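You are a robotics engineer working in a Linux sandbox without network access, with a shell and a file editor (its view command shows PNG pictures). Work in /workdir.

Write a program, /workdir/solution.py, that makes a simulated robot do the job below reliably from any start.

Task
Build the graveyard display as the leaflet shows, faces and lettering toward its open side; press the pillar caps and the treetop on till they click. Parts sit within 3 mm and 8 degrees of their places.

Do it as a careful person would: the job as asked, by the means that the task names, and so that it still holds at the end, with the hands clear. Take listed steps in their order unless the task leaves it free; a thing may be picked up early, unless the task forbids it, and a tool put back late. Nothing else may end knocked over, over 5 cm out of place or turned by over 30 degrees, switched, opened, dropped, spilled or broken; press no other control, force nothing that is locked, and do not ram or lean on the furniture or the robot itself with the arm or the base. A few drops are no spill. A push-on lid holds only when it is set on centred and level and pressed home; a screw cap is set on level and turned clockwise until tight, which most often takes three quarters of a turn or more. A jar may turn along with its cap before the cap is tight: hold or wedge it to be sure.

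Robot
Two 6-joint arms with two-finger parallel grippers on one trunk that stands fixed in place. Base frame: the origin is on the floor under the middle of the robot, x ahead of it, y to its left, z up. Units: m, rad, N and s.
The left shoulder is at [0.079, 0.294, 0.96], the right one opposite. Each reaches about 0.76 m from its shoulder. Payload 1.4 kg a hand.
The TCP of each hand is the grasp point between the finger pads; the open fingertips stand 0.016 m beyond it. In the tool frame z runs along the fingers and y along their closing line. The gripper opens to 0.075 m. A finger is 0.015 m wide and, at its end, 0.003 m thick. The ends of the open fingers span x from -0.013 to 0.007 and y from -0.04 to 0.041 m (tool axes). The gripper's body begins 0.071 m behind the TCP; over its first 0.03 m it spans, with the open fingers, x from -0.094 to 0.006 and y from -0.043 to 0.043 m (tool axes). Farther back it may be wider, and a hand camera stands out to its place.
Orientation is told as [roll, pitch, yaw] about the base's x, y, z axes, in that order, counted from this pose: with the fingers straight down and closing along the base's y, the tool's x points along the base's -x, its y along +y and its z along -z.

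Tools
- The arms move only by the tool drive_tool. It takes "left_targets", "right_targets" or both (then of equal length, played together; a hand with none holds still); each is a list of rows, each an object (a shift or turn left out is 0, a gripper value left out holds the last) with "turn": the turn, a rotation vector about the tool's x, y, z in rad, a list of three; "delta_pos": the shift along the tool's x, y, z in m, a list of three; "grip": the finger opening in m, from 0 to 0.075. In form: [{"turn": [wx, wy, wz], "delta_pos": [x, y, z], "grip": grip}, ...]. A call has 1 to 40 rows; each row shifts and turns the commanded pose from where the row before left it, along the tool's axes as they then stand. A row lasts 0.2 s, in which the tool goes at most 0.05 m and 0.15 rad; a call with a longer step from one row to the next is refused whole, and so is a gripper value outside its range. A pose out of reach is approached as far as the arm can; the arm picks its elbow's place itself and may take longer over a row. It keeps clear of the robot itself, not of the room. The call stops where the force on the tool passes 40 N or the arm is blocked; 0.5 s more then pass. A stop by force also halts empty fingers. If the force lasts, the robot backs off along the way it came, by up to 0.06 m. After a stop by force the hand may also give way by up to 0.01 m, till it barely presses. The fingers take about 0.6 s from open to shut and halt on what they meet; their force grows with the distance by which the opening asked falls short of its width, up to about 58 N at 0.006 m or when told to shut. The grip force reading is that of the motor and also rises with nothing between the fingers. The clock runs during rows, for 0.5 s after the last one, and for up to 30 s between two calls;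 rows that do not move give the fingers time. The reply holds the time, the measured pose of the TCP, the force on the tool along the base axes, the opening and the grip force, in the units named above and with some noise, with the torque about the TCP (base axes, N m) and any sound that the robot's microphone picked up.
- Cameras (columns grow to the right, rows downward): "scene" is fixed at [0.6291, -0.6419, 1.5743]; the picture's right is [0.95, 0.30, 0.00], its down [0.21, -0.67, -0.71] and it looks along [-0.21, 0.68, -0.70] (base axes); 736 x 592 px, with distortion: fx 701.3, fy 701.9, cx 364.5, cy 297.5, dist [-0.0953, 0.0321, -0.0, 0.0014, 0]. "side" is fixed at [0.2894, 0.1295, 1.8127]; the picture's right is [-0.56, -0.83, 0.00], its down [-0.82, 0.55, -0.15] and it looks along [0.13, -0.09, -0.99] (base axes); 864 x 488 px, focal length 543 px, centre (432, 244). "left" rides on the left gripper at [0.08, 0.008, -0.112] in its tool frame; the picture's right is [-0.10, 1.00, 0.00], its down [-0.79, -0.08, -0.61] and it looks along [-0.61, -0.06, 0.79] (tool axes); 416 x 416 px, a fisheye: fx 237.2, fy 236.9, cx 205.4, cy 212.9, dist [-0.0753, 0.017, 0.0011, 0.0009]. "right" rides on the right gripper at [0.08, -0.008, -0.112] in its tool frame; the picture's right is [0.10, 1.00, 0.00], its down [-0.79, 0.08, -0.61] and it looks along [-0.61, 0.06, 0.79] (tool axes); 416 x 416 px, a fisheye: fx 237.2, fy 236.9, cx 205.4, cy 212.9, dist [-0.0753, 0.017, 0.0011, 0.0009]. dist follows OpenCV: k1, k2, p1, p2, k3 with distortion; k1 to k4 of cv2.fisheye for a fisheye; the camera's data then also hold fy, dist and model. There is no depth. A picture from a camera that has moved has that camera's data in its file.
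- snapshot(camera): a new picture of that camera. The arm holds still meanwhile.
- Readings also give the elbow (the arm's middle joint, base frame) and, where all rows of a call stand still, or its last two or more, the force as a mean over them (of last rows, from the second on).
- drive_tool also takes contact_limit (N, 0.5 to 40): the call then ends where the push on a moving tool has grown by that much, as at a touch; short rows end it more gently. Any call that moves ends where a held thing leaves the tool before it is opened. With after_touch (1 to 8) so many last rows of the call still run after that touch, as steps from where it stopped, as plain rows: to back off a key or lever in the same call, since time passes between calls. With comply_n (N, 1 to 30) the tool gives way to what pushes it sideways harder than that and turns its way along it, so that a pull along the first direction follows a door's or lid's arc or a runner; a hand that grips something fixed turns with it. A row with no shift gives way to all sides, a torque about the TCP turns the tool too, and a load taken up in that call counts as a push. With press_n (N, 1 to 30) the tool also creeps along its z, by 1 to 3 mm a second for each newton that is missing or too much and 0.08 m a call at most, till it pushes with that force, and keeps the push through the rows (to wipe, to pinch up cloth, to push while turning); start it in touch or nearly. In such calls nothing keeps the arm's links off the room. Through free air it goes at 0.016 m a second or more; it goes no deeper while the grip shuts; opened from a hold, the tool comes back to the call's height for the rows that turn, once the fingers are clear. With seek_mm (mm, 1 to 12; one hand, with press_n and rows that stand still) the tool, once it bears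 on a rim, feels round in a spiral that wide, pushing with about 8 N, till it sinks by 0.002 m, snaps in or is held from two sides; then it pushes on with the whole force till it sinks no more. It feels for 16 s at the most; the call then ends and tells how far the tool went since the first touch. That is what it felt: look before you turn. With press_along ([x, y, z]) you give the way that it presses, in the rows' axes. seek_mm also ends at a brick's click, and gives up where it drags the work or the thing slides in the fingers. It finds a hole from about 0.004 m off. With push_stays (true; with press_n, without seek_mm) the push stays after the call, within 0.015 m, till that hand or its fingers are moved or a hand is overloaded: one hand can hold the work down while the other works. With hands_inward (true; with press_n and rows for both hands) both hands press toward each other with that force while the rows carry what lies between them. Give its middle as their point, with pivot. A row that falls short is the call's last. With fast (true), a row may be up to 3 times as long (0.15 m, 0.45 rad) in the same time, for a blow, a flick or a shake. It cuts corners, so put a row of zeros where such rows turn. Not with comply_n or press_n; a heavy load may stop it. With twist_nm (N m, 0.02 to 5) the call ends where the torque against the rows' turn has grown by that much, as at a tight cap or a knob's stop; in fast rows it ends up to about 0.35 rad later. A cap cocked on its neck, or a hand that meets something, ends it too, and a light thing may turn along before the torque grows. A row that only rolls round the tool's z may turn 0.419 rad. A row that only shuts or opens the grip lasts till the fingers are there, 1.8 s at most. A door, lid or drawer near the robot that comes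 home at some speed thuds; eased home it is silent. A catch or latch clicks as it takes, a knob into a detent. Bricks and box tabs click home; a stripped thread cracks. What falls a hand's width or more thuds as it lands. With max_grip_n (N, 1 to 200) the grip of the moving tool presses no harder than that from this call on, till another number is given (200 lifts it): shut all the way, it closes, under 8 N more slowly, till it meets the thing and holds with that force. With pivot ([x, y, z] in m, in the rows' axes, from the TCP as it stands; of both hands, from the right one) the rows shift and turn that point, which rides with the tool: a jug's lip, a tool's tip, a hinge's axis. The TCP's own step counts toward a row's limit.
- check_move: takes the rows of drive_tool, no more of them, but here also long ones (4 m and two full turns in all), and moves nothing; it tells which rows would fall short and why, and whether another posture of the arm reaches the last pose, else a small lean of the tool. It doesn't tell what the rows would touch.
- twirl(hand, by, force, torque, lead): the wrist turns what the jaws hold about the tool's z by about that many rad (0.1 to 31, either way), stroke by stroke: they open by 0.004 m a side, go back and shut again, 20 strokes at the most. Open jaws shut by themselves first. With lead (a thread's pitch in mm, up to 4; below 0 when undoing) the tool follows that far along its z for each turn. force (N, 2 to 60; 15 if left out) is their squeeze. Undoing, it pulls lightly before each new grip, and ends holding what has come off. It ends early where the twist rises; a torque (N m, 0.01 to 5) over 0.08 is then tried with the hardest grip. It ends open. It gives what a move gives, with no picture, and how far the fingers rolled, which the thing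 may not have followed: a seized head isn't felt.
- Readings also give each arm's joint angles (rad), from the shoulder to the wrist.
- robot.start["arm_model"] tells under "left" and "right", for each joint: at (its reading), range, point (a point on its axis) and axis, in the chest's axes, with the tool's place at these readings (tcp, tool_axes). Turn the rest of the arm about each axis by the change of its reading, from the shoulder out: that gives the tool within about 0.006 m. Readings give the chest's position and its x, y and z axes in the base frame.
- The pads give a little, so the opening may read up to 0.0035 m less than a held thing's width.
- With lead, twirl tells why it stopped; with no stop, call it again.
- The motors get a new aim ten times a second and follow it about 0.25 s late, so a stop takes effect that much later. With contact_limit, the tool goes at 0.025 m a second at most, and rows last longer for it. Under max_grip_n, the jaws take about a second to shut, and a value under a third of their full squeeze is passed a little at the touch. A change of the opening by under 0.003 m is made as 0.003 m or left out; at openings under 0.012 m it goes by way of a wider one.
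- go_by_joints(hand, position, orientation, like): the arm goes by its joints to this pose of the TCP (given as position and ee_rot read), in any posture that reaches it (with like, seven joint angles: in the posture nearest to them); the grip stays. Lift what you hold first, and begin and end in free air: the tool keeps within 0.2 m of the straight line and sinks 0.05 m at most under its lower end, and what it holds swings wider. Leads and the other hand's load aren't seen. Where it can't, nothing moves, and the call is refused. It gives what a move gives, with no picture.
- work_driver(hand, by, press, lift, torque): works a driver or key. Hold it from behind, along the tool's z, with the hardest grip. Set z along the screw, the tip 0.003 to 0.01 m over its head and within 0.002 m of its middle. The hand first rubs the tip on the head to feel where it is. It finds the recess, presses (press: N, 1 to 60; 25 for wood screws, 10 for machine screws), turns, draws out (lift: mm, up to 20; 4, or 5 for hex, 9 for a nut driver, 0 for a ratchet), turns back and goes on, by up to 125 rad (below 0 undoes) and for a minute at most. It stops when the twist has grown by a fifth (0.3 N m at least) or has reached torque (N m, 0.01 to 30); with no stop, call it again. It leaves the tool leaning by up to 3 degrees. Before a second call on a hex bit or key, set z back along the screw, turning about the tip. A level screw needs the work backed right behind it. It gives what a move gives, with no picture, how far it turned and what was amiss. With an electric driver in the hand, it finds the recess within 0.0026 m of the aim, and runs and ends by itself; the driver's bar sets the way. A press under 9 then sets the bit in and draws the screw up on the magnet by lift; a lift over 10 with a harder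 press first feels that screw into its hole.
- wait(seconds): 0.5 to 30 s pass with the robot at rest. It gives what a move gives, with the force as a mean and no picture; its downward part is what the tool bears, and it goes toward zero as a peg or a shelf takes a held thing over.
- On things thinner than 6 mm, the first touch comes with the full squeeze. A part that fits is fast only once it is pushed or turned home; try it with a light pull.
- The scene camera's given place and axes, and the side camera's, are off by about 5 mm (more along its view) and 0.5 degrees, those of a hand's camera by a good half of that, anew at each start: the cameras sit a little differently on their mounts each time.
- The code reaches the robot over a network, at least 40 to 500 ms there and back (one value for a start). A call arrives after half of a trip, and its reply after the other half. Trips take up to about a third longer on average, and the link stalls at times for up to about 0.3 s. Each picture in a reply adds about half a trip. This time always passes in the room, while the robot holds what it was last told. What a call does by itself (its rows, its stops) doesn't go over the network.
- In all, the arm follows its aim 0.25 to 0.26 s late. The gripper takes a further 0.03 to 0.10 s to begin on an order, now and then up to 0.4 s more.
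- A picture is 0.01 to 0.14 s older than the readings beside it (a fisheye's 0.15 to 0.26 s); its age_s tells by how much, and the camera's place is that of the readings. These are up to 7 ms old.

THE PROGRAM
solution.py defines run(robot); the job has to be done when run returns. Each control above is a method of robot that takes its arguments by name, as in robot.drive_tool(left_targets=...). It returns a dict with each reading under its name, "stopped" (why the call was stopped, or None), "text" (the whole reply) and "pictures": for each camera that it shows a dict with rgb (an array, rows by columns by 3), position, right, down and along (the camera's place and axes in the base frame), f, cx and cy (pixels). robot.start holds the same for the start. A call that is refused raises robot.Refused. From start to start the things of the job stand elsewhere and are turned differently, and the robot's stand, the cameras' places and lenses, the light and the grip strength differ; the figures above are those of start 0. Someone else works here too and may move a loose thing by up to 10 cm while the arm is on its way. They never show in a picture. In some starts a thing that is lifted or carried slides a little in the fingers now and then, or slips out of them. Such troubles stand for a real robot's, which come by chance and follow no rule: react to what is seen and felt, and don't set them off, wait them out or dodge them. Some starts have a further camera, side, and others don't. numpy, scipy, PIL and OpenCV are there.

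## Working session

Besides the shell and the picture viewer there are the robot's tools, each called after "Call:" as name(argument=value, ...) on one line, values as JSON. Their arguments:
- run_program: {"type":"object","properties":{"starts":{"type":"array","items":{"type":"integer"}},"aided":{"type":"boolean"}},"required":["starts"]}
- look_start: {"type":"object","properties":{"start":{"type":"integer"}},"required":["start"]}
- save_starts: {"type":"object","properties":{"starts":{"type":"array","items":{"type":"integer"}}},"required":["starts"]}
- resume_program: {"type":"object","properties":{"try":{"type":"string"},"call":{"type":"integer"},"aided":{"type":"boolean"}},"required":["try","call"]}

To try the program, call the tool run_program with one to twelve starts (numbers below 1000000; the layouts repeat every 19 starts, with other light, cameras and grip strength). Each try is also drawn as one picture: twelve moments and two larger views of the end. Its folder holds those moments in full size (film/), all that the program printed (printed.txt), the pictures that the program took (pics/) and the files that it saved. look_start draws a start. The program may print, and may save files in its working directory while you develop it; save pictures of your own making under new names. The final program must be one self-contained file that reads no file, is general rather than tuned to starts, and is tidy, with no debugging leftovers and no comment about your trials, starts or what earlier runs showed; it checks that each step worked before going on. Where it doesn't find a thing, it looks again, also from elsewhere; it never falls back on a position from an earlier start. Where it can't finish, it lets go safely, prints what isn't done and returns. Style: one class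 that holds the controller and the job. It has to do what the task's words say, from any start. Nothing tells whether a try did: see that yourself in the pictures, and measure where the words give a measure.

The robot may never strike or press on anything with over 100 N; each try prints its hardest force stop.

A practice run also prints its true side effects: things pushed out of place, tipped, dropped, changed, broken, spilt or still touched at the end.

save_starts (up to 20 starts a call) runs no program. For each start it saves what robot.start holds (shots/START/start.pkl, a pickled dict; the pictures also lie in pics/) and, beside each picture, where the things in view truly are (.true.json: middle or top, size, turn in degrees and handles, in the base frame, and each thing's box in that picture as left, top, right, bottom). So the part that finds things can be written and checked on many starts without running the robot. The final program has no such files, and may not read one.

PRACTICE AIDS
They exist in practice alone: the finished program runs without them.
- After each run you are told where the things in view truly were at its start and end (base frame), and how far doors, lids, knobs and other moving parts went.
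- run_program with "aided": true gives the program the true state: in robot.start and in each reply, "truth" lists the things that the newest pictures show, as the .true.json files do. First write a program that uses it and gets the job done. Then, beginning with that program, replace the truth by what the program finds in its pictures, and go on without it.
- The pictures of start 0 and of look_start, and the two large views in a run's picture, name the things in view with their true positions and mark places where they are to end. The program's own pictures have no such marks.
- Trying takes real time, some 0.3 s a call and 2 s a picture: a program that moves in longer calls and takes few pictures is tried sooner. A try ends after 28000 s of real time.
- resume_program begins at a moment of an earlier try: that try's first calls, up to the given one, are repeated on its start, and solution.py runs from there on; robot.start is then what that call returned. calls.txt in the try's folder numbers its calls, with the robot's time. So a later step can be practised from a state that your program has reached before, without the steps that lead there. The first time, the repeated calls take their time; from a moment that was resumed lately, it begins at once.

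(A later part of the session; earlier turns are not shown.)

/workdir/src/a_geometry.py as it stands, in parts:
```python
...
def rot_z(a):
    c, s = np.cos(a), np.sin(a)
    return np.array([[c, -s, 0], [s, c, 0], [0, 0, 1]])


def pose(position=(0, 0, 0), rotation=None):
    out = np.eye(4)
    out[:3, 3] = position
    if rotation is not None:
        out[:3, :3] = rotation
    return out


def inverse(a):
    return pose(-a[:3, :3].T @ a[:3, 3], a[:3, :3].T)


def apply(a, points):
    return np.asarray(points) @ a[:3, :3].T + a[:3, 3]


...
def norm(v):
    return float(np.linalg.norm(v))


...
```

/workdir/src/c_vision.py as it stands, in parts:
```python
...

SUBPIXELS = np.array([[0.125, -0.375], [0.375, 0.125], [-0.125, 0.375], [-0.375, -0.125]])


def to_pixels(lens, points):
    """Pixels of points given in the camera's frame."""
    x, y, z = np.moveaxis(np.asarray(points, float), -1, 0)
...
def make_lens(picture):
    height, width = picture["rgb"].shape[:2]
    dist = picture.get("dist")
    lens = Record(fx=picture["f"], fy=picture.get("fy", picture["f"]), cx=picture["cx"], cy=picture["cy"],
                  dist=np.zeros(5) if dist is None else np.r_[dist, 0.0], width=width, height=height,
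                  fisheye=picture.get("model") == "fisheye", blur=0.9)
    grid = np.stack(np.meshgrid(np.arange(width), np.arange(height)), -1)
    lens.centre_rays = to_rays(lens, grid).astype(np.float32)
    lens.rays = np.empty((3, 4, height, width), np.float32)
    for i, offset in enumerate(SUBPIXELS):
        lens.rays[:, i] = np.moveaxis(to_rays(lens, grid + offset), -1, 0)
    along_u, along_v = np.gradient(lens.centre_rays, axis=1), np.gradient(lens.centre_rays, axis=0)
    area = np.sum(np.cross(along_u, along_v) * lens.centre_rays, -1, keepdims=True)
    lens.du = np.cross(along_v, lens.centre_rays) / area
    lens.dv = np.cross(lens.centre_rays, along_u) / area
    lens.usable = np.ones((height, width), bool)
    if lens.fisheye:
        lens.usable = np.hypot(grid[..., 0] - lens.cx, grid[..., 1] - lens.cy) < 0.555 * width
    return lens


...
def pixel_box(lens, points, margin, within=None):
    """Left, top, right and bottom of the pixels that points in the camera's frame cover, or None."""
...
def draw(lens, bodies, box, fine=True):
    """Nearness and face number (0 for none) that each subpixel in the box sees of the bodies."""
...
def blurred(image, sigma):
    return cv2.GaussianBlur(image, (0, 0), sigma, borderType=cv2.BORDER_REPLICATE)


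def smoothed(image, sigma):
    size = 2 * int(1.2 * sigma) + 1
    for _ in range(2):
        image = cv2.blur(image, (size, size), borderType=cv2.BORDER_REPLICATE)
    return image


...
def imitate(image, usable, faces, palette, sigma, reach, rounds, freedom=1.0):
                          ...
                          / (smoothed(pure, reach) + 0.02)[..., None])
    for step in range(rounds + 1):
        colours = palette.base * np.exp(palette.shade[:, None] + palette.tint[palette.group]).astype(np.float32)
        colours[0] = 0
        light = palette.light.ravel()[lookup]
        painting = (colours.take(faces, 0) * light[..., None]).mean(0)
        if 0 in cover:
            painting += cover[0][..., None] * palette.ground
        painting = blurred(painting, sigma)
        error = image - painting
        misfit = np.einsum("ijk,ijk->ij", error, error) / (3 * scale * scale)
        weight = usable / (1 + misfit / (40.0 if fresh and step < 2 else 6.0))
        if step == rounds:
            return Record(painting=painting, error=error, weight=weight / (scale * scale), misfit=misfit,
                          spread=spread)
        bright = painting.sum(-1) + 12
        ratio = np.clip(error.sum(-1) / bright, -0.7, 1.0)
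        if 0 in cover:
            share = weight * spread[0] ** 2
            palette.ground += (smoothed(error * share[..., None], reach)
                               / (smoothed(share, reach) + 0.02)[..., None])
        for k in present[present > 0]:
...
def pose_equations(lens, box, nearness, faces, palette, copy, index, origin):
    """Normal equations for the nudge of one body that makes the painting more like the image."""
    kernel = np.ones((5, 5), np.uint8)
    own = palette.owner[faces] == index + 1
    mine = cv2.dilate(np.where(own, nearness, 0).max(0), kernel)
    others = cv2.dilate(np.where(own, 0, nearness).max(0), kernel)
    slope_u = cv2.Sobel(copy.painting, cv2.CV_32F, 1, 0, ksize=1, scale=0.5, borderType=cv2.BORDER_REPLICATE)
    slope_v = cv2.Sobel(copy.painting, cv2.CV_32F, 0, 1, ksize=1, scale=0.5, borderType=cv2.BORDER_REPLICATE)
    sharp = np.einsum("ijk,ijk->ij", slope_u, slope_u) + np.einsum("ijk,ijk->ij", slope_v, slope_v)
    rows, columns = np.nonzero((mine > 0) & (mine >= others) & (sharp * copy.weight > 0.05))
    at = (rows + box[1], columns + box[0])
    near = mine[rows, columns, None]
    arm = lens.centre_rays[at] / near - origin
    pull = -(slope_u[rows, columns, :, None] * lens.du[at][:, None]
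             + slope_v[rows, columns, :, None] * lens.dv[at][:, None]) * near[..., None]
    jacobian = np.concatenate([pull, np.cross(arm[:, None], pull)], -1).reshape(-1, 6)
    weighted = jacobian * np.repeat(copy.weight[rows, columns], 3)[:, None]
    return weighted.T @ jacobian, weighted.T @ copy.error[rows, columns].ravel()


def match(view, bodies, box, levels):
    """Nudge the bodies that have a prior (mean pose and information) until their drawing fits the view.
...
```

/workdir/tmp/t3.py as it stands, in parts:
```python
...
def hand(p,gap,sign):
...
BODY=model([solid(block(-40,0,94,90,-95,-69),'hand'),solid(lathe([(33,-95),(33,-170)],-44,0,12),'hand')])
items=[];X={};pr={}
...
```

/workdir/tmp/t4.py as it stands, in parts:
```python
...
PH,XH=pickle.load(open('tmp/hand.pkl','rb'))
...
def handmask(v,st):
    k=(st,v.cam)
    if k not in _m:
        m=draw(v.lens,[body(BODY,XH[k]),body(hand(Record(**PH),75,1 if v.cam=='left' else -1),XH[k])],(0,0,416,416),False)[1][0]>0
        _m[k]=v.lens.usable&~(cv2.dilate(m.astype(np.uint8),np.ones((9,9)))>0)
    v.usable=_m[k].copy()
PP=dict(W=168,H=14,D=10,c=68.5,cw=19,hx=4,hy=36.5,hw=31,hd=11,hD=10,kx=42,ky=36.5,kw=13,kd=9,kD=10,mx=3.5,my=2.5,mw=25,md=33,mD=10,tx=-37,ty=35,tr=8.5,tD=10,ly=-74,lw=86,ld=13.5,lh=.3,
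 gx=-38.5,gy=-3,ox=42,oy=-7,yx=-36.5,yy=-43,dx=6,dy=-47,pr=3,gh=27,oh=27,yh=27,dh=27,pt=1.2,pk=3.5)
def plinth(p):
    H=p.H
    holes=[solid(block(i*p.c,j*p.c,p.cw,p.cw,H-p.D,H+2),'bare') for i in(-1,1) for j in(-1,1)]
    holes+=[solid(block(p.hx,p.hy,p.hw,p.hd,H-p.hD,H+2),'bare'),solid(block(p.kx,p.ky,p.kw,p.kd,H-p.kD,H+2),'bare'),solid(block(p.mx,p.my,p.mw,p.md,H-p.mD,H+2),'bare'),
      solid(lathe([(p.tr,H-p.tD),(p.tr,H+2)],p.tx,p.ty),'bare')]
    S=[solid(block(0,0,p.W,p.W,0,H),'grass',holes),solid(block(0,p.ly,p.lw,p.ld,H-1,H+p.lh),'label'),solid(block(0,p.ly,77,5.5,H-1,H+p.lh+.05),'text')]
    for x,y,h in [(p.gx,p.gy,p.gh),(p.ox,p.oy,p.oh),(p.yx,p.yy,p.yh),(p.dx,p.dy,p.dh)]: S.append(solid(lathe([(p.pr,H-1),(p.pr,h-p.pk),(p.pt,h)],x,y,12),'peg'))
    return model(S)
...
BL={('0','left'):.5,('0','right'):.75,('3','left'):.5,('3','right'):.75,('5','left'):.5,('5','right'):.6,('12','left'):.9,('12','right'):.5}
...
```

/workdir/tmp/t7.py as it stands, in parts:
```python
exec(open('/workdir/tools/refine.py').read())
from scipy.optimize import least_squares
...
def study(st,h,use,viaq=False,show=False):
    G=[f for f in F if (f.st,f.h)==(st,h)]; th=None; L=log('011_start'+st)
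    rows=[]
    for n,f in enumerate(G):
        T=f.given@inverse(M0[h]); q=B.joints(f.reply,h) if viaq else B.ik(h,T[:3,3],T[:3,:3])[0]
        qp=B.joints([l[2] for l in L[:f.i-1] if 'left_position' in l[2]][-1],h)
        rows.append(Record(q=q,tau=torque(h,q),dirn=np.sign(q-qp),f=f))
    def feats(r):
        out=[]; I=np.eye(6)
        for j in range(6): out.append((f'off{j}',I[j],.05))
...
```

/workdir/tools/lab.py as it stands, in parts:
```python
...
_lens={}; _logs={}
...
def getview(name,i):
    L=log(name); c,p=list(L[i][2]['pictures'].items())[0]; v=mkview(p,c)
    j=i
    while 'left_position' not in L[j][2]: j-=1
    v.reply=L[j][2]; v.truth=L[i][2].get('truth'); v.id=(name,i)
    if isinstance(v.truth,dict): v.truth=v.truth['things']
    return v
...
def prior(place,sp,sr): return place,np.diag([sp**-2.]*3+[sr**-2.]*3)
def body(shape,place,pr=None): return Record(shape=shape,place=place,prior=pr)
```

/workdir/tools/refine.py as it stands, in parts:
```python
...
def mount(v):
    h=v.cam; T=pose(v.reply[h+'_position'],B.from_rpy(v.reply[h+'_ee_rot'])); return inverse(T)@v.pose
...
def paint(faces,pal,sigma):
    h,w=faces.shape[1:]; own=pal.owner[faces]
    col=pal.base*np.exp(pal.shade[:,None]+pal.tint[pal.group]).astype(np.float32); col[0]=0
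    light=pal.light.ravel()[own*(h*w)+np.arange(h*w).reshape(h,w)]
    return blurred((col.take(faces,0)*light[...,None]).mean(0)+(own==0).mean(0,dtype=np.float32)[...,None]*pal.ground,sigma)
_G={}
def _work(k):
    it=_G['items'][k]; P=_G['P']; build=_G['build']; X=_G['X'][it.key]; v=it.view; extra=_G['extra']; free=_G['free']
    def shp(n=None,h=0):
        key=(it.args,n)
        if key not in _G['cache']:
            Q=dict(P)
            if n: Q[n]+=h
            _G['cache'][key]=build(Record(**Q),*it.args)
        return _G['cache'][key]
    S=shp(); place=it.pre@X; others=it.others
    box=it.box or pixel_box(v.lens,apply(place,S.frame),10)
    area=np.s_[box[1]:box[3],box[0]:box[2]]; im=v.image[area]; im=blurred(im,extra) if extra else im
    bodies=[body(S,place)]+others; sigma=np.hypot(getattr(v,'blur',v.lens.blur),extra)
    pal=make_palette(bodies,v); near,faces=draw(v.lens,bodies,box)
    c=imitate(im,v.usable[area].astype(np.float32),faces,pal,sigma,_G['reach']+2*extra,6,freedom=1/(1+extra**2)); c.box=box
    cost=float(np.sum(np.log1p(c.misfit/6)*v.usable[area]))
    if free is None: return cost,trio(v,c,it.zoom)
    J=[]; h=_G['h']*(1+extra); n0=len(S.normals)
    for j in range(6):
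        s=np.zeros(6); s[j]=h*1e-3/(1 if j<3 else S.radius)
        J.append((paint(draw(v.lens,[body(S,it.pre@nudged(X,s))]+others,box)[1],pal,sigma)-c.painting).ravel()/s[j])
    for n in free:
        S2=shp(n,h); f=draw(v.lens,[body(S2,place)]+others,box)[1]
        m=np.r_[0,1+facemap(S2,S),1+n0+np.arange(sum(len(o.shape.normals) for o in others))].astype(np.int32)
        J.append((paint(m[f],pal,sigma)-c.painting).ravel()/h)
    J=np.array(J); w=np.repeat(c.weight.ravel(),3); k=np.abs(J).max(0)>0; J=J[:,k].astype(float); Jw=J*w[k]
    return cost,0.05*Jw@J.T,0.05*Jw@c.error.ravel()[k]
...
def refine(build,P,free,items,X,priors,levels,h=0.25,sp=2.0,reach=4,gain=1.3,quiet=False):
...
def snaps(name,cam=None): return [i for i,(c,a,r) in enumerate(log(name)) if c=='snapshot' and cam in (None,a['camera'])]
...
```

Call:
run_program(starts=[1,3,4,6,8,12], aided=true)

```text
start 1: the program ran to its end; ended at 286 s after 226 calls; force stops 0; side effects: none; picture: runs/012_start1/film.png
truly, at the start (base frame, m): display plinth middle [0.456, 0.021, 0.753], turned -91.0 degrees; stone pillar middle [0.563, 0.245, 0.772], turned 86.0 degrees; stone pillar middle [0.279, 0.262, 0.772], turned -115.0 degrees; stone pillar middle [0.284, 0.193, 0.772], turned 37.0 degrees; stone pillar middle [0.339, 0.22, 0.772], turned 169.0 degrees; fence panel middle [0.535, 0.205, 0.766], turned -90.0 degrees; fence panel middle [0.497, 0.205, 0.766], turned -90.0 degrees; fence panel middle [0.459, 0.205, 0.766], turned -90.0 degrees; headstone middle [0.567, -0.131, 0.767], turned 146.0 degrees; stone cross middle [0.5, -0.191, 0.773], turned -90.0 degrees; tree trunk middle [0.5, -0.245, 0.78], turned -90.0 degrees; moss mound middle [0.275, -0.075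, 0.753], turned -167.0 degrees; orange model pumpkin middle [0.354, -0.195, 0.755], turned -104.0 degrees; yellow model pumpkin middle [0.636, -0.271, 0.752], turned 127.0 degrees; model ghost middle [0.391, -0.1, 0.76], turned 51.0 degrees; tiny doll middle [0.3, -0.212, 0.762], turned 9.0 degrees
truly, at the end (base frame, m): display plinth middle [0.456, 0.021, 0.753], turned -91.0 degrees; stone pillar middle [0.563, 0.245, 0.772], turned 86.0 degrees; stone pillar middle [0.279, 0.262, 0.772], turned -115.0 degrees; stone pillar middle [0.284, 0.193, 0.772], turned 37.0 degrees; stone pillar middle [0.339, 0.22, 0.772], turned 169.0 degrees; fence panel middle [0.535, 0.205, 0.766], turned -90.0 degrees; fence panel middle [0.497, 0.205, 0.766], turned -90.0 degrees; fence panel middle [0.459, 0.205, 0.766], turned -90.0 degrees; headstone middle [0.567, -0.131, 0.767], turned 146.0 degrees; stone cross middle [0.5, -0.191, 0.773], turned -90.0 degrees; tree trunk middle [0.5, -0.245, 0.78], turned -90.0 degrees; moss mound middle [0.275, -0.075, 0.753], turned -167.0 degrees; orange model pumpkin middle [0.354, -0.195, 0.755], turned -104.0 degrees; yellow model pumpkin middle [0.636, -0.271, 0.752], turned 127.0 degrees; model ghost middle [0.391, -0.1, 0.76], turned 51.0 degrees; tiny doll middle [0.3, -0.212, 0.762], turned 9.0 degrees

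start 3: the program ran to its end; ended at 286 s after 226 calls; force stops 0; side effects: none; picture: runs/012_start3/film.png
truly, at the start (base frame, m): display plinth middle [0.494, 0.046, 0.753], turned -89.0 degrees; stone pillar middle [0.405, 0.186, 0.772], turned -5.0 degrees; stone pillar middle [0.285, 0.21, 0.772], turned -171.0 degrees; stone pillar middle [0.321, 0.288, 0.772], turned -166.0 degrees; stone pillar middle [0.267, 0.292, 0.772], turned 152.0 degrees; fence panel middle [0.535, 0.255, 0.766], turned -90.0 degrees; fence panel middle [0.497, 0.255, 0.766], turned -90.0 degrees; fence panel middle [0.459, 0.255, 0.766], turned -90.0 degrees; headstone middle [0.425, -0.131, 0.767], turned 92.0 degrees; stone cross middle [0.5, -0.141, 0.773], turned -90.0 degrees; tree trunk middle [0.5, -0.195, 0.78], turned -90.0 degrees; moss mound middle [0.274, -0.113, 0.753], turned -52.0 degrees; orange model pumpkin middle [0.325, -0.113, 0.755], turned -89.0 degrees; yellow model pumpkin middle [0.403, -0.198, 0.752], turned -156.0 degrees; model ghost middle [0.368, -0.076, 0.76], turned -90.0 degrees; tiny doll middle [0.572, -0.122, 0.762], turned -49.0 degrees
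truly, at the end (base frame, m): display plinth middle [0.451, 0.076, 0.753], turned -88.0 degrees; stone pillar middle [0.405, 0.186, 0.772], turned -5.0 degrees; stone pillar middle [0.285, 0.21, 0.772], turned -171.0 degrees; stone pillar middle [0.321, 0.288, 0.772], turned -166.0 degrees; stone pillar middle [0.267, 0.292, 0.772], turned 152.0 degrees; fence panel middle [0.535, 0.255, 0.766], turned -90.0 degrees; fence panel middle [0.497, 0.255, 0.766], turned -90.0 degrees; fence panel middle [0.459, 0.255, 0.766], turned -90.0 degrees; headstone middle [0.425, -0.131, 0.767], turned 92.0 degrees; stone cross middle [0.5, -0.141, 0.773], turned -90.0 degrees; tree trunk middle [0.5, -0.195, 0.78], turned -90.0 degrees; moss mound middle [0.274, -0.113, 0.753], turned -52.0 degrees; orange model pumpkin middle [0.325, -0.113, 0.755], turned -89.0 degrees; yellow model pumpkin middle [0.403, -0.198, 0.752], turned -156.0 degrees; model ghost middle [0.368, -0.076, 0.76], turned -90.0 degrees; tiny doll middle [0.572, -0.122, 0.762], turned -49.0 degrees

start 4: the program ran to its end; ended at 275 s after 226 calls; force stops 0; side effects: none; picture: runs/012_start4/film.png
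truly, at the start (base frame, m): display plinth middle [0.52, 0.167, 0.753], turned -92.0 degrees; stone pillar middle [0.385, 0.191, 0.772], turned 154.0 degrees; stone pillar middle [0.327, 0.304, 0.772], turned -155.0 degrees; stone pillar middle [0.44, 0.357, 0.772], turned -11.0 degrees; stone pillar middle [0.617, 0.284, 0.772], turned -142.0 degrees; fence panel middle [0.585, 0.355, 0.766], turned -90.0 degrees; fence panel middle [0.547, 0.355, 0.766], turned -90.0 degrees; fence panel middle [0.509, 0.355, 0.766], turned -90.0 degrees; headstone middle [0.495, 0.009, 0.767], turned 91.0 degrees; stone cross middle [0.55, -0.041, 0.773], turned -90.0 degrees; tree trunk middle [0.55, -0.095, 0.78], turned -90.0 degrees; moss mound middle [0.433, -0.12, 0.753], turned -119.0 degrees; orange model pumpkin middle [0.369, -0.081, 0.755], turned 141.0 degrees; yellow model pumpkin middle [0.345, -0.002, 0.752], turned -145.0 degrees; model ghost middle [0.351, 0.15, 0.76], turned -175.0 degrees; tiny doll middle [0.591, 0.04, 0.762], turned -76.0 degrees
truly, at the end (base frame, m): display plinth middle [0.52, 0.167, 0.753], turned -92.0 degrees; stone pillar middle [0.385, 0.191, 0.772], turned 154.0 degrees; stone pillar middle [0.327, 0.304, 0.772], turned -155.0 degrees; stone pillar middle [0.44, 0.357, 0.772], turned -11.0 degrees; stone pillar middle [0.617, 0.284, 0.772], turned -142.0 degrees; fence panel middle [0.585, 0.355, 0.766], turned -90.0 degrees; fence panel middle [0.547, 0.355, 0.766], turned -90.0 degrees; fence panel middle [0.509, 0.355, 0.766], turned -90.0 degrees; headstone middle [0.495, 0.009, 0.767], turned 91.0 degrees; stone cross middle [0.55, -0.041, 0.773], turned -90.0 degrees; tree trunk middle [0.55, -0.095, 0.78], turned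 -90.0 degrees; moss mound middle [0.433, -0.12, 0.753], turned -119.0 degrees; orange model pumpkin middle [0.369, -0.081, 0.755], turned 141.0 degrees; yellow model pumpkin middle [0.345, -0.002, 0.752], turned -145.0 degrees; model ghost middle [0.351, 0.15, 0.76], turned -175.0 degrees; tiny doll middle [0.591, 0.04, 0.762], turned -76.0 degrees

start 6: the program ran to its end; ended at 288 s after 226 calls; force stops 0; side effects: none; picture: runs/012_start6/film.png
truly, at the start (base frame, m): display plinth middle [0.574, 0.132, 0.753], turned -89.0 degrees; stone pillar middle [0.425, 0.283, 0.772], turned 27.0 degrees; stone pillar middle [0.457, 0.176, 0.772], turned 67.0 degrees; stone pillar middle [0.706, 0.357, 0.772], turned -50.0 degrees; stone pillar middle [0.458, 0.242, 0.772], turned -128.0 degrees; fence panel middle [0.635, 0.305, 0.766], turned -90.0 degrees; fence panel middle [0.597, 0.305, 0.766], turned -90.0 degrees; fence panel middle [0.559, 0.305, 0.766], turned -90.0 degrees; headstone middle [0.645, -0.223, 0.767], turned -15.0 degrees; stone cross middle [0.6, -0.091, 0.773], turned -90.0 degrees; tree trunk middle [0.6, -0.145, 0.78], turned -90.0 degrees; moss mound middle [0.649, -0.002, 0.753], turned -114.0 degrees; orange model pumpkin middle [0.52, 0.252, 0.755], turned 160.0 degrees; yellow model pumpkin middle [0.476, 0.337, 0.752], turned 94.0 degrees; model ghost middle [0.738, -0.182, 0.76], turned 156.0 degrees; tiny doll middle [0.449, 0.011, 0.762], turned -155.0 degrees
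truly, at the end (base frame, m): display plinth middle [0.574, 0.132, 0.753], turned -89.0 degrees; stone pillar middle [0.425, 0.283, 0.772], turned 27.0 degrees; stone pillar middle [0.457, 0.176, 0.772], turned 67.0 degrees; stone pillar middle [0.706, 0.357, 0.772], turned -50.0 degrees; stone pillar middle [0.458, 0.242, 0.772], turned -128.0 degrees; fence panel middle [0.635, 0.305, 0.766], turned -90.0 degrees; fence panel middle [0.597, 0.305, 0.766], turned -90.0 degrees; fence panel middle [0.559, 0.305, 0.766], turned -90.0 degrees; headstone middle [0.645, -0.223, 0.767], turned -15.0 degrees; stone cross middle [0.6, -0.091, 0.773], turned -90.0 degrees; tree trunk middle [0.6, -0.145, 0.78], turned -90.0 degrees; moss mound middle [0.649, -0.002, 0.753], turned -114.0 degrees; orange model pumpkin middle [0.52, 0.252, 0.755], turned 160.0 degrees; yellow model pumpkin middle [0.476, 0.337, 0.752], turned 94.0 degrees; model ghost middle [0.738, -0.182, 0.76], turned 156.0 degrees; tiny doll middle [0.449, 0.011, 0.762], turned -155.0 degrees

start 8: the program ran to its end; ended at 281 s after 226 calls; force stops 0; side effects: none; picture: runs/012_start8/film.png
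truly, at the start (base frame, m): display plinth middle [0.595, 0.121, 0.753], turned -93.0 degrees; stone pillar middle [0.419, 0.39, 0.772], turned 149.0 degrees; stone pillar middle [0.5, 0.363, 0.772], turned -5.0 degrees; stone pillar middle [0.464, 0.301, 0.772], turned -54.0 degrees; stone pillar middle [0.396, 0.236, 0.772], turned 110.0 degrees; fence panel middle [0.635, 0.305, 0.766], turned -90.0 degrees; fence panel middle [0.597, 0.305, 0.766], turned -90.0 degrees; fence panel middle [0.559, 0.305, 0.766], turned -90.0 degrees; headstone middle [0.454, -0.126, 0.767], turned -126.0 degrees; stone cross middle [0.6, -0.091, 0.773], turned -90.0 degrees; tree trunk middle [0.6, -0.145, 0.78], turned -90.0 degrees; moss mound middle [0.431, -0.07, 0.753], turned 176.0 degrees; orange model pumpkin middle [0.39, -0.019, 0.755], turned 92.0 degrees; yellow model pumpkin middle [0.468, 0.127, 0.752], turned -55.0 degrees; model ghost middle [0.543, 0.0, 0.76], turned -116.0 degrees; tiny doll middle [0.494, -0.02, 0.762], turned -154.0 degrees
truly, at the end (base frame, m): display plinth middle [0.595, 0.121, 0.753], turned -93.0 degrees; stone pillar middle [0.419, 0.39, 0.772], turned 149.0 degrees; stone pillar middle [0.5, 0.363, 0.772], turned -5.0 degrees; stone pillar middle [0.464, 0.301, 0.772], turned -54.0 degrees; stone pillar middle [0.396, 0.236, 0.772], turned 110.0 degrees; fence panel middle [0.635, 0.305, 0.766], turned -90.0 degrees; fence panel middle [0.597, 0.305, 0.766], turned -90.0 degrees; fence panel middle [0.559, 0.305, 0.766], turned -90.0 degrees; headstone middle [0.454, -0.126, 0.767], turned -126.0 degrees; stone cross middle [0.6, -0.091, 0.773], turned -90.0 degrees; tree trunk middle [0.6, -0.145, 0.78], turned -90.0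 degrees; moss mound middle [0.431, -0.07, 0.753], turned 176.0 degrees; orange model pumpkin middle [0.39, -0.019, 0.755], turned 92.0 degrees; yellow model pumpkin middle [0.468, 0.127, 0.752], turned -55.0 degrees; model ghost middle [0.543, 0.0, 0.76], turned -116.0 degrees; tiny doll middle [0.494, -0.02, 0.762], turned -154.0 degrees

start 12: the program ran to its end; ended at 287 s after 226 calls; force stops 0; side effects: none; picture: runs/012_start12/film.png
truly, at the start (base frame, m): display plinth middle [0.452, 0.124, 0.753], turned -89.0 degrees; stone pillar middle [0.404, 0.416, 0.772], turned 75.0 degrees; stone pillar middle [0.309, 0.263, 0.772], turned -4.0 degrees; stone pillar middle [0.606, 0.354, 0.772], turned -170.0 degrees; stone pillar middle [0.35, 0.243, 0.772], turned 163.0 degrees; fence panel middle [0.535, 0.305, 0.766], turned -90.0 degrees; fence panel middle [0.497, 0.305, 0.766], turned -90.0 degrees; fence panel middle [0.459, 0.305, 0.766], turned -90.0 degrees; headstone middle [0.521, -0.247, 0.767], turned 119.0 degrees; stone cross middle [0.5, -0.091, 0.773], turned -90.0 degrees; tree trunk middle [0.5, -0.145, 0.78], turned -90.0 degrees; moss mound middle [0.573, 0.123, 0.753], turned -12.0 degrees; orange model pumpkin middle [0.377, -0.045, 0.755], turned 12.0 degrees; yellow model pumpkin middle [0.571, 0.043, 0.752], turned -152.0 degrees; model ghost middle [0.304, -0.001, 0.76], turned -12.0 degrees; tiny doll middle [0.314, 0.182, 0.762], turned -76.0 degrees
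truly, at the end (base frame, m): display plinth middle [0.452, 0.124, 0.753], turned -89.0 degrees; stone pillar middle [0.404, 0.416, 0.772], turned 75.0 degrees; stone pillar middle [0.309, 0.263, 0.772], turned -4.0 degrees; stone pillar middle [0.606, 0.354, 0.772], turned -170.0 degrees; stone pillar middle [0.35, 0.243, 0.772], turned 163.0 degrees; fence panel middle [0.535, 0.305, 0.766], turned -90.0 degrees; fence panel middle [0.497, 0.305, 0.766], turned -90.0 degrees; fence panel middle [0.459, 0.305, 0.766], turned -90.0 degrees; headstone middle [0.521, -0.247, 0.767], turned 119.0 degrees; stone cross middle [0.5, -0.091, 0.773], turned -90.0 degrees; tree trunk middle [0.5, -0.145, 0.78], turned -90.0 degrees; moss mound middle [0.573, 0.123, 0.753], turned -12.0 degrees; orange model pumpkin middle [0.377, -0.045, 0.755], turned 12.0 degrees; yellow model pumpkin middle [0.571, 0.043, 0.752], turned -152.0 degrees; model ghost middle [0.304, -0.001, 0.76], turned -12.0 degrees; tiny doll middle [0.314, 0.182, 0.762], turned -76.0 degrees
```

```bash
cd /workdir && cat > tmp/t9.py <<'E'
exec(open('/workdir/tmp/t4.py').read().split("if __name__")[0])
F=pickle.load(open('tmp/fits.pkl','rb')); S=plinth(Record(**PP))
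YC=np.array([[.299,.587,.114],[-.169,-.331,.5],[.5,-.419,-.081]])
for k in BL:
    f=sorted([f for f in F if (f.st,f.h)==k and f.q<.35],key=lambda f:norm(f.place[:3,3]))[2]
    v=getview('011_start'+f.st,f.i); handmask(v,f.st); v.lens.blur=BL[k]; b=body(S,f.place,prior(f.place,.02,.1))
    c=match(v,[b],pixel_box(v.lens,apply(b.place,S.frame),10),[0,0,0,0,0]); bx=c.box; a=np.s_[bx[1]:bx[3],bx[0]:bx[2]]
    m=(cv2.dilate((c.spread[1]>.5).astype(np.uint8),np.ones((7,7)))>0)&v.usable[a]&(c.misfit<30)
    m&=~(cv2.dilate((c.palette.group[c.faces[0]]%len(PAINTS)==5).astype(np.uint8),np.ones((7,7)))>0)
    sg=(.3,.45,.6,.75,.9,1.1,1.3,1.6,2.)
    E=np.array([np.sqrt((((v.image[a]-paint(c.faces,c.palette,s))[m]@YC.T)**2).mean(0)) for s in sg])
    print(k,[sg[i] for i in E.argmin(0)],E.min(0),E[:,0])
    flat=(c.spread[0]>.999)&v.usable[a]; hp=(v.image[a]-blurred(v.image[a],2))@YC.T
    print('   noise',1.48*np.median(np.abs(hp[flat]),0),'lag1 corr',[round(np.corrcoef(np.clip(hp[:,1:,j],-5,5)[flat[:,1:]],np.clip(hp[:,:-1,j],-5,5)[flat[:,1:]])[0,1],2) for j in range(3)])
E
python tmp/t9.py
```

```text
('0', 'left') [0.45, 1.1, 1.3] [3.81 1.33 1.01] [3.97 3.81 4.02 4.41 4.86 5.47 6.06 6.9  7.92]
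   noise [3.59 0.87 0.86] lag1 corr [np.float64(0.61), np.float64(0.73), np.float64(0.64)]
('0', 'right') [0.75, 1.6, 1.6] [2.21 0.96 0.67] [3.64 3.02 2.39 2.21 2.31 2.7  3.23 4.08 5.17]
   noise [2.51 0.51 0.46] lag1 corr [np.float64(0.79), np.float64(0.85), np.float64(0.82)]
('3', 'left') [0.45, 1.1, 1.3] [3.32 0.89 0.84] [3.49 3.32 3.47 3.84 4.26 4.84 5.4  6.19 7.13]
   noise [2.17 0.46 0.46] lag1 corr [np.float64(0.76), np.float64(0.86), np.float64(0.84)]
('3', 'right') [0.75, 1.3, 1.3] [2.21 0.96 0.79] [3.33 2.79 2.3  2.21 2.35 2.71 3.18 3.91 4.86]
   noise [1.8  0.46 0.46] lag1 corr [np.float64(0.7), np.float64(0.75), np.float64(0.72)]
('5', 'left') [0.45, 1.1, 1.3] [4.14 1.28 0.85] [4.25 4.14 4.32 4.7  5.12 5.7  6.29 7.14 8.17]
   noise [3.84 0.83 0.75] lag1 corr [np.float64(0.55), np.float64(0.8), np.float64(0.71)]
('5', 'right') [0.45, 1.6, 1.3] [4.32 2.38 0.93] [4.54 4.32 4.38 4.66 5.02 5.54 6.07 6.85 7.83]
   noise [2.7  0.46 0.47] lag1 corr [np.float64(0.71), np.float64(0.83), np.float64(0.8)]
('12', 'left') [0.9, 1.6, 1.6] [2.52 1.17 0.73] [4.63 3.81 2.98 2.6  2.52 2.78 3.29 4.19 5.36]
   noise [1.92 0.54 0.53] lag1 corr [np.float64(0.73), np.float64(0.81), np.float64(0.82)]
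('12', 'right') [0.45, 1.1, 1.3] [3.58 1.22 0.9 ] [3.74 3.58 3.71 4.04 4.42 4.96 5.5  6.3  7.32]
   noise [3.25 0.8  0.73] lag1 corr [np.float64(0.59), np.float64(0.74), np.float64(0.58)]
```

```bash
cd /workdir && python - <<'E'
import re
s=open('src/c_vision.py').read()
s=s.replace('''def smoothed(image, sigma):''','''def as_filmed(image, sigma):
    """The image as a camera with this blur gives it; cameras blur hue more than brightness."""
    hue = blurred(image, np.hypot(sigma, HUE_BLUR))
    return hue + (blurred(image @ LUMA, sigma) - hue @ LUMA)[..., None]


def smoothed(image, sigma):''')
s=s.replace('''SUBPIXELS = np.array([[0.125, -0.375], [0.375, 0.125], [-0.125, 0.375], [-0.375, -0.125]])
''','''SUBPIXELS = np.array([[0.125, -0.375], [0.375, 0.125], [-0.125, 0.375], [-0.375, -0.125]])
LUMA = np.array([0.299, 0.587, 0.114], np.float32)
HUE_BLUR = 1.15
STRESS_HUE = (2.2 * np.eye(3) - 1.2 * LUMA).astype(np.float32)
''')
s=s.replace('''        painting = blurred(painting, sigma)
        error = image - painting
        misfit = np.einsum("ijk,ijk->ij", error, error) / (3 * scale * scale)''','''        painting = as_filmed(painting, sigma)
        error = image - painting
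        stressed = cv2.transform(error, STRESS_HUE)
        misfit = np.einsum("ijk,ijk->ij", stressed, stressed) / (3 * scale * scale)''')
s=s.replace('''Record(painting=painting, error=error, weight''','''Record(painting=painting, error=stressed, weight''')
s=s.replace('''    slope_u = cv2.Sobel(copy.painting,''','''    painting = cv2.transform(copy.painting, STRESS_HUE)
    slope_u = cv2.Sobel(painting,''').replace("cv2.Sobel(copy.painting,","cv2.Sobel(painting,")
s=s.replace("blur=0.9)","blur=0.6)")
open('src/c_vision.py','w').write(s)
s=open('tools/refine.py').read()
s=s.replace("return blurred((col.take","return as_filmed((col.take")
s=s.replace("J=np.array(J); w=","J=np.array(J); J=(J.reshape(len(J),-1,3)@STRESS_HUE.T).reshape(len(J),-1); w=")
open('tools/refine.py','w').write(s)
E
cat > tmp/cal.py <<'E'
exec(open('/workdir/tmp/t4.py').read().split("def fitall")[0])
PP.update(pickle.load(open('tmp/plinth.pkl','rb')))
STS=['1','3','4','6','8','12']; RUN='012_start'
def bestblur(v,c,m):
    a=np.s_[c.box[1]:c.box[3],c.box[0]:c.box[2]]; sg=np.arange(.35,1.4,.05)
    return sg[np.argmin([np.mean(np.log1p((((v.image[a]-paint(c.faces,c.palette,s))[m]@LUMA)/8)**2)) for s in sg])]
def fitall(job):
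    st,h=job; n=RUN+st; S=plinth(Record(**PP)); out=[]; off=np.eye(4)
    v=getview(n,snaps(n,h)[0]); X=inverse(mount(v)); b=body(hand(Record(**PH),75,1 if h=='left' else -1),X,prior(X,.004,.006))
    v.usable&=~(cv2.dilate((draw(v.lens,[body(BODY,X)],(0,0,416,416),False)[1][0]>0).astype(np.uint8),np.ones((15,15)))>0)
    c=match(v,[b],(40,150,390,370),[5,5,4,3,2,2,1,1,0,0,0]); XH[job]=b.place
    v.lens.blur=bestblur(v,c,(c.spread[1]>.02)&(c.spread[1]<.98)&v.usable[150:370,40:390])
    for i in snaps(n,h)[6:]:
        v=getview(n,i); handmask(v,st)
        t=[t for t in v.truth if 'plinth' in t['name']][0]
        W=pose([*t['centre'][:2],.74],rot_z(t['yaw']*DEG))
        b=body(S,off@inverse(v.pose)@W); b.prior=prior(b.place,.02,.1)
        match(v,[b],pixel_box(v.lens,apply(b.place,S.frame),30),[8,8,6,6,4,4,3,2] if not out else [5,4,3,2])
        c=match(v,[b],pixel_box(v.lens,apply(b.place,S.frame),10),[1.5,1,.5,0,0,0,0,0,0])
        q=np.mean(np.log1p(c.misfit/6)[(c.spread[1]>.5)&(v.usable[c.box[1]:c.box[3],c.box[0]:c.box[2]])])
        if q<.4: off=b.place@inverse(inverse(v.pose)@W)
        out.append(Record(st=st,h=h,i=i,place=b.place,info=b.evidence.information,q=q,given=v.pose,W=W,hand=XH[job],blur=v.lens.blur,reply={k:x for k,x in v.reply.items() if k not in('pictures','truth','text')}))
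    _logs.clear(); _lens.clear()
    return out
if __name__=='__main__':
    J=[(s,h) for s in STS for h in('left','right')]
    with mp.get_context('fork').Pool(2) as pool: F=sum(pool.map(fitall,J,1),[])
    pickle.dump(F,open('tmp/fits2.pkl','wb'))
    for k in J: G=[f for f in F if (f.st,f.h)==k]; print(k,round(G[0].blur,2),np.sort([f.q for f in G])[[0,12,24,36,-4,-3,-2,-1]],len({tuple(f.W[:2,3]) for f in G}))
E
time python tmp/cal.py
sed -i "s/fits.pkl/fits2.pkl/; s/011_start/012_start/; s/G=\[f for f in F if (f.st,f.h)==(st,h)\]; th/G=[f for f in F if (f.st,f.h)==(st,h)]; G=[f for f in G if norm(f.W-G[-1].W)<1e-6]; th/" tmp/t7.py
cat > tmp/t8.py <<'E'
exec(open('/workdir/tmp/t7.py').read().split("if __name__")[0])
for st,h in(('1','left'),('12','right'),('4','right')):
    for use in([],['sag','back'],['sag','back','gain'],['sag','back','geo'],['sag','back','ecc'],['sag','back','sign'],['sag','back','scale'],['sag','back','gain','geo','sign','ecc','scale']): study(st,h,use)
    study(st,h,['sag','back','gain','geo','sign','ecc','scale'],viaq=True)
E
python tmp/t8.py
```

```text
('1', 'left') 0.8 [0.04 0.04 0.05 0.05 0.06 0.06 0.06 0.06] 1
('1', 'right') 0.45 [0.08 0.09 0.09 0.09 0.1  0.1  0.11 0.11] 1
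('3', 'left') 0.5 [0.05 0.06 0.07 0.07 0.1  0.1  0.1  0.32] 2
('3', 'right') 0.8 [0.04 0.04 0.04 0.05 0.05 0.05 0.05 0.18] 1
('4', 'left') 0.6 [0.04 0.05 0.06 0.08 0.1  0.1  0.12 0.12] 1
('4', 'right') 0.5 [0.07 0.07 0.08 0.1  0.12 0.13 0.13 0.16] 1
('6', 'left') 0.75 [0.07 0.09 0.13 0.15 0.17 0.17 0.18 0.22] 1
('6', 'right') 0.45 [0.07 0.08 0.1  0.13 0.19 0.22 0.23 0.23] 1
('8', 'left') 0.6 [0.08 0.08 0.09 0.09 0.1  0.1  0.1  0.1 ] 1
('8', 'right') 0.8 [0.05 0.05 0.05 0.06 0.06 0.06 0.06 0.07] 1
('12', 'left') 0.9 [0.04 0.04 0.05 0.06 0.09 0.1  0.11 0.12] 1
('12', 'right') 0.45 [0.08 0.08 0.09 0.11 0.24 0.26 0.27 0.34] 1
1 left [] chi 2.7 rms [0.81 1.   0.95 0.16 0.14 0.16]
1 left ['sag', 'back'] chi 1.73 rms [0.57 0.54 0.53 0.18 0.14 0.11]
1 left ['sag', 'back', 'gain'] chi 1.72 rms [0.59 0.56 0.6  0.2  0.18 0.11]
1 left ['sag', 'back', 'geo'] chi 1.29 rms [0.48 0.48 0.27 0.14 0.1  0.09]
1 left ['sag', 'back', 'ecc'] chi 1.7 rms [0.57 0.53 0.56 0.19 0.18 0.12]
1 left ['sag', 'back', 'sign'] chi 1.69 rms [0.55 0.55 0.53 0.17 0.13 0.11]
1 left ['sag', 'back', 'scale'] chi 1.74 rms [0.56 0.51 0.53 0.18 0.15 0.11]
1 left ['sag', 'back', 'gain', 'geo', 'sign', 'ecc', 'scale'] chi 1.18 rms [0.43 0.46 0.23 0.12 0.09 0.08]
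1 left ['sag', 'back', 'gain', 'geo', 'sign', 'ecc', 'scale'] chi 1.34 rms [0.47 0.46 0.4  0.11 0.1  0.07]
12 right [] chi 13.24 rms [7.84 2.61 5.88 1.2  2.77 1.22]
12 right ['sag', 'back'] chi 12.81 rms [7.56 2.67 5.81 1.26 2.77 1.25]
12 right ['sag', 'back', 'gain'] chi 12.65 rms [7.43 2.73 5.94 1.24 2.82 1.25]
12 right ['sag', 'back', 'geo'] chi 12.19 rms [7.31 2.64 5.86 1.17 2.76 1.23]
12 right ['sag', 'back', 'ecc'] chi 12.55 rms [7.38 2.66 5.87 1.25 2.79 1.25]
12 right ['sag', 'back', 'sign'] chi 12.6 rms [7.31 2.51 5.88 1.24 2.79 1.26]
12 right ['sag', 'back', 'scale'] chi 12.74 rms [7.38 2.78 5.72 1.26 2.76 1.25]
12 right ['sag', 'back', 'gain', 'geo', 'sign', 'ecc', 'scale'] chi 10.47 rms [5.35 1.95 4.4  1.24 2.74 1.26]
12 right ['sag', 'back', 'gain', 'geo', 'sign', 'ecc', 'scale'] chi 10.55 rms [5.37 1.94 4.33 1.24 2.74 1.26]
4 right [] chi 3.29 rms [1.2  1.19 0.67 0.17 0.13 0.19]
4 right ['sag', 'back'] chi 1.35 rms [0.39 0.33 0.46 0.15 0.09 0.11]
4 right ['sag', 'back', 'gain'] chi 1.31 rms [0.42 0.29 0.46 0.14 0.09 0.11]
4 right ['sag', 'back', 'geo'] chi 0.77 rms [0.32 0.23 0.33 0.08 0.06 0.05]
4 right ['sag', 'back', 'ecc'] chi 1.29 rms [0.41 0.29 0.46 0.14 0.09 0.12]
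4 right ['sag', 'back', 'sign'] chi 1.3 rms [0.37 0.32 0.46 0.15 0.09 0.11]
4 right ['sag', 'back', 'scale'] chi 1.34 rms [0.39 0.33 0.47 0.14 0.09 0.11]
4 right ['sag', 'back', 'gain', 'geo', 'sign', 'ecc', 'scale'] chi 0.71 rms [0.29 0.2  0.32 0.07 0.06 0.05]
4 right ['sag', 'back', 'gain', 'geo', 'sign', 'ecc', 'scale'] chi 1.33 rms [0.46 0.44 0.52 0.09 0.07 0.07]
real	0m54.512s
user	1m46.434s
sys	0m0.598s
```

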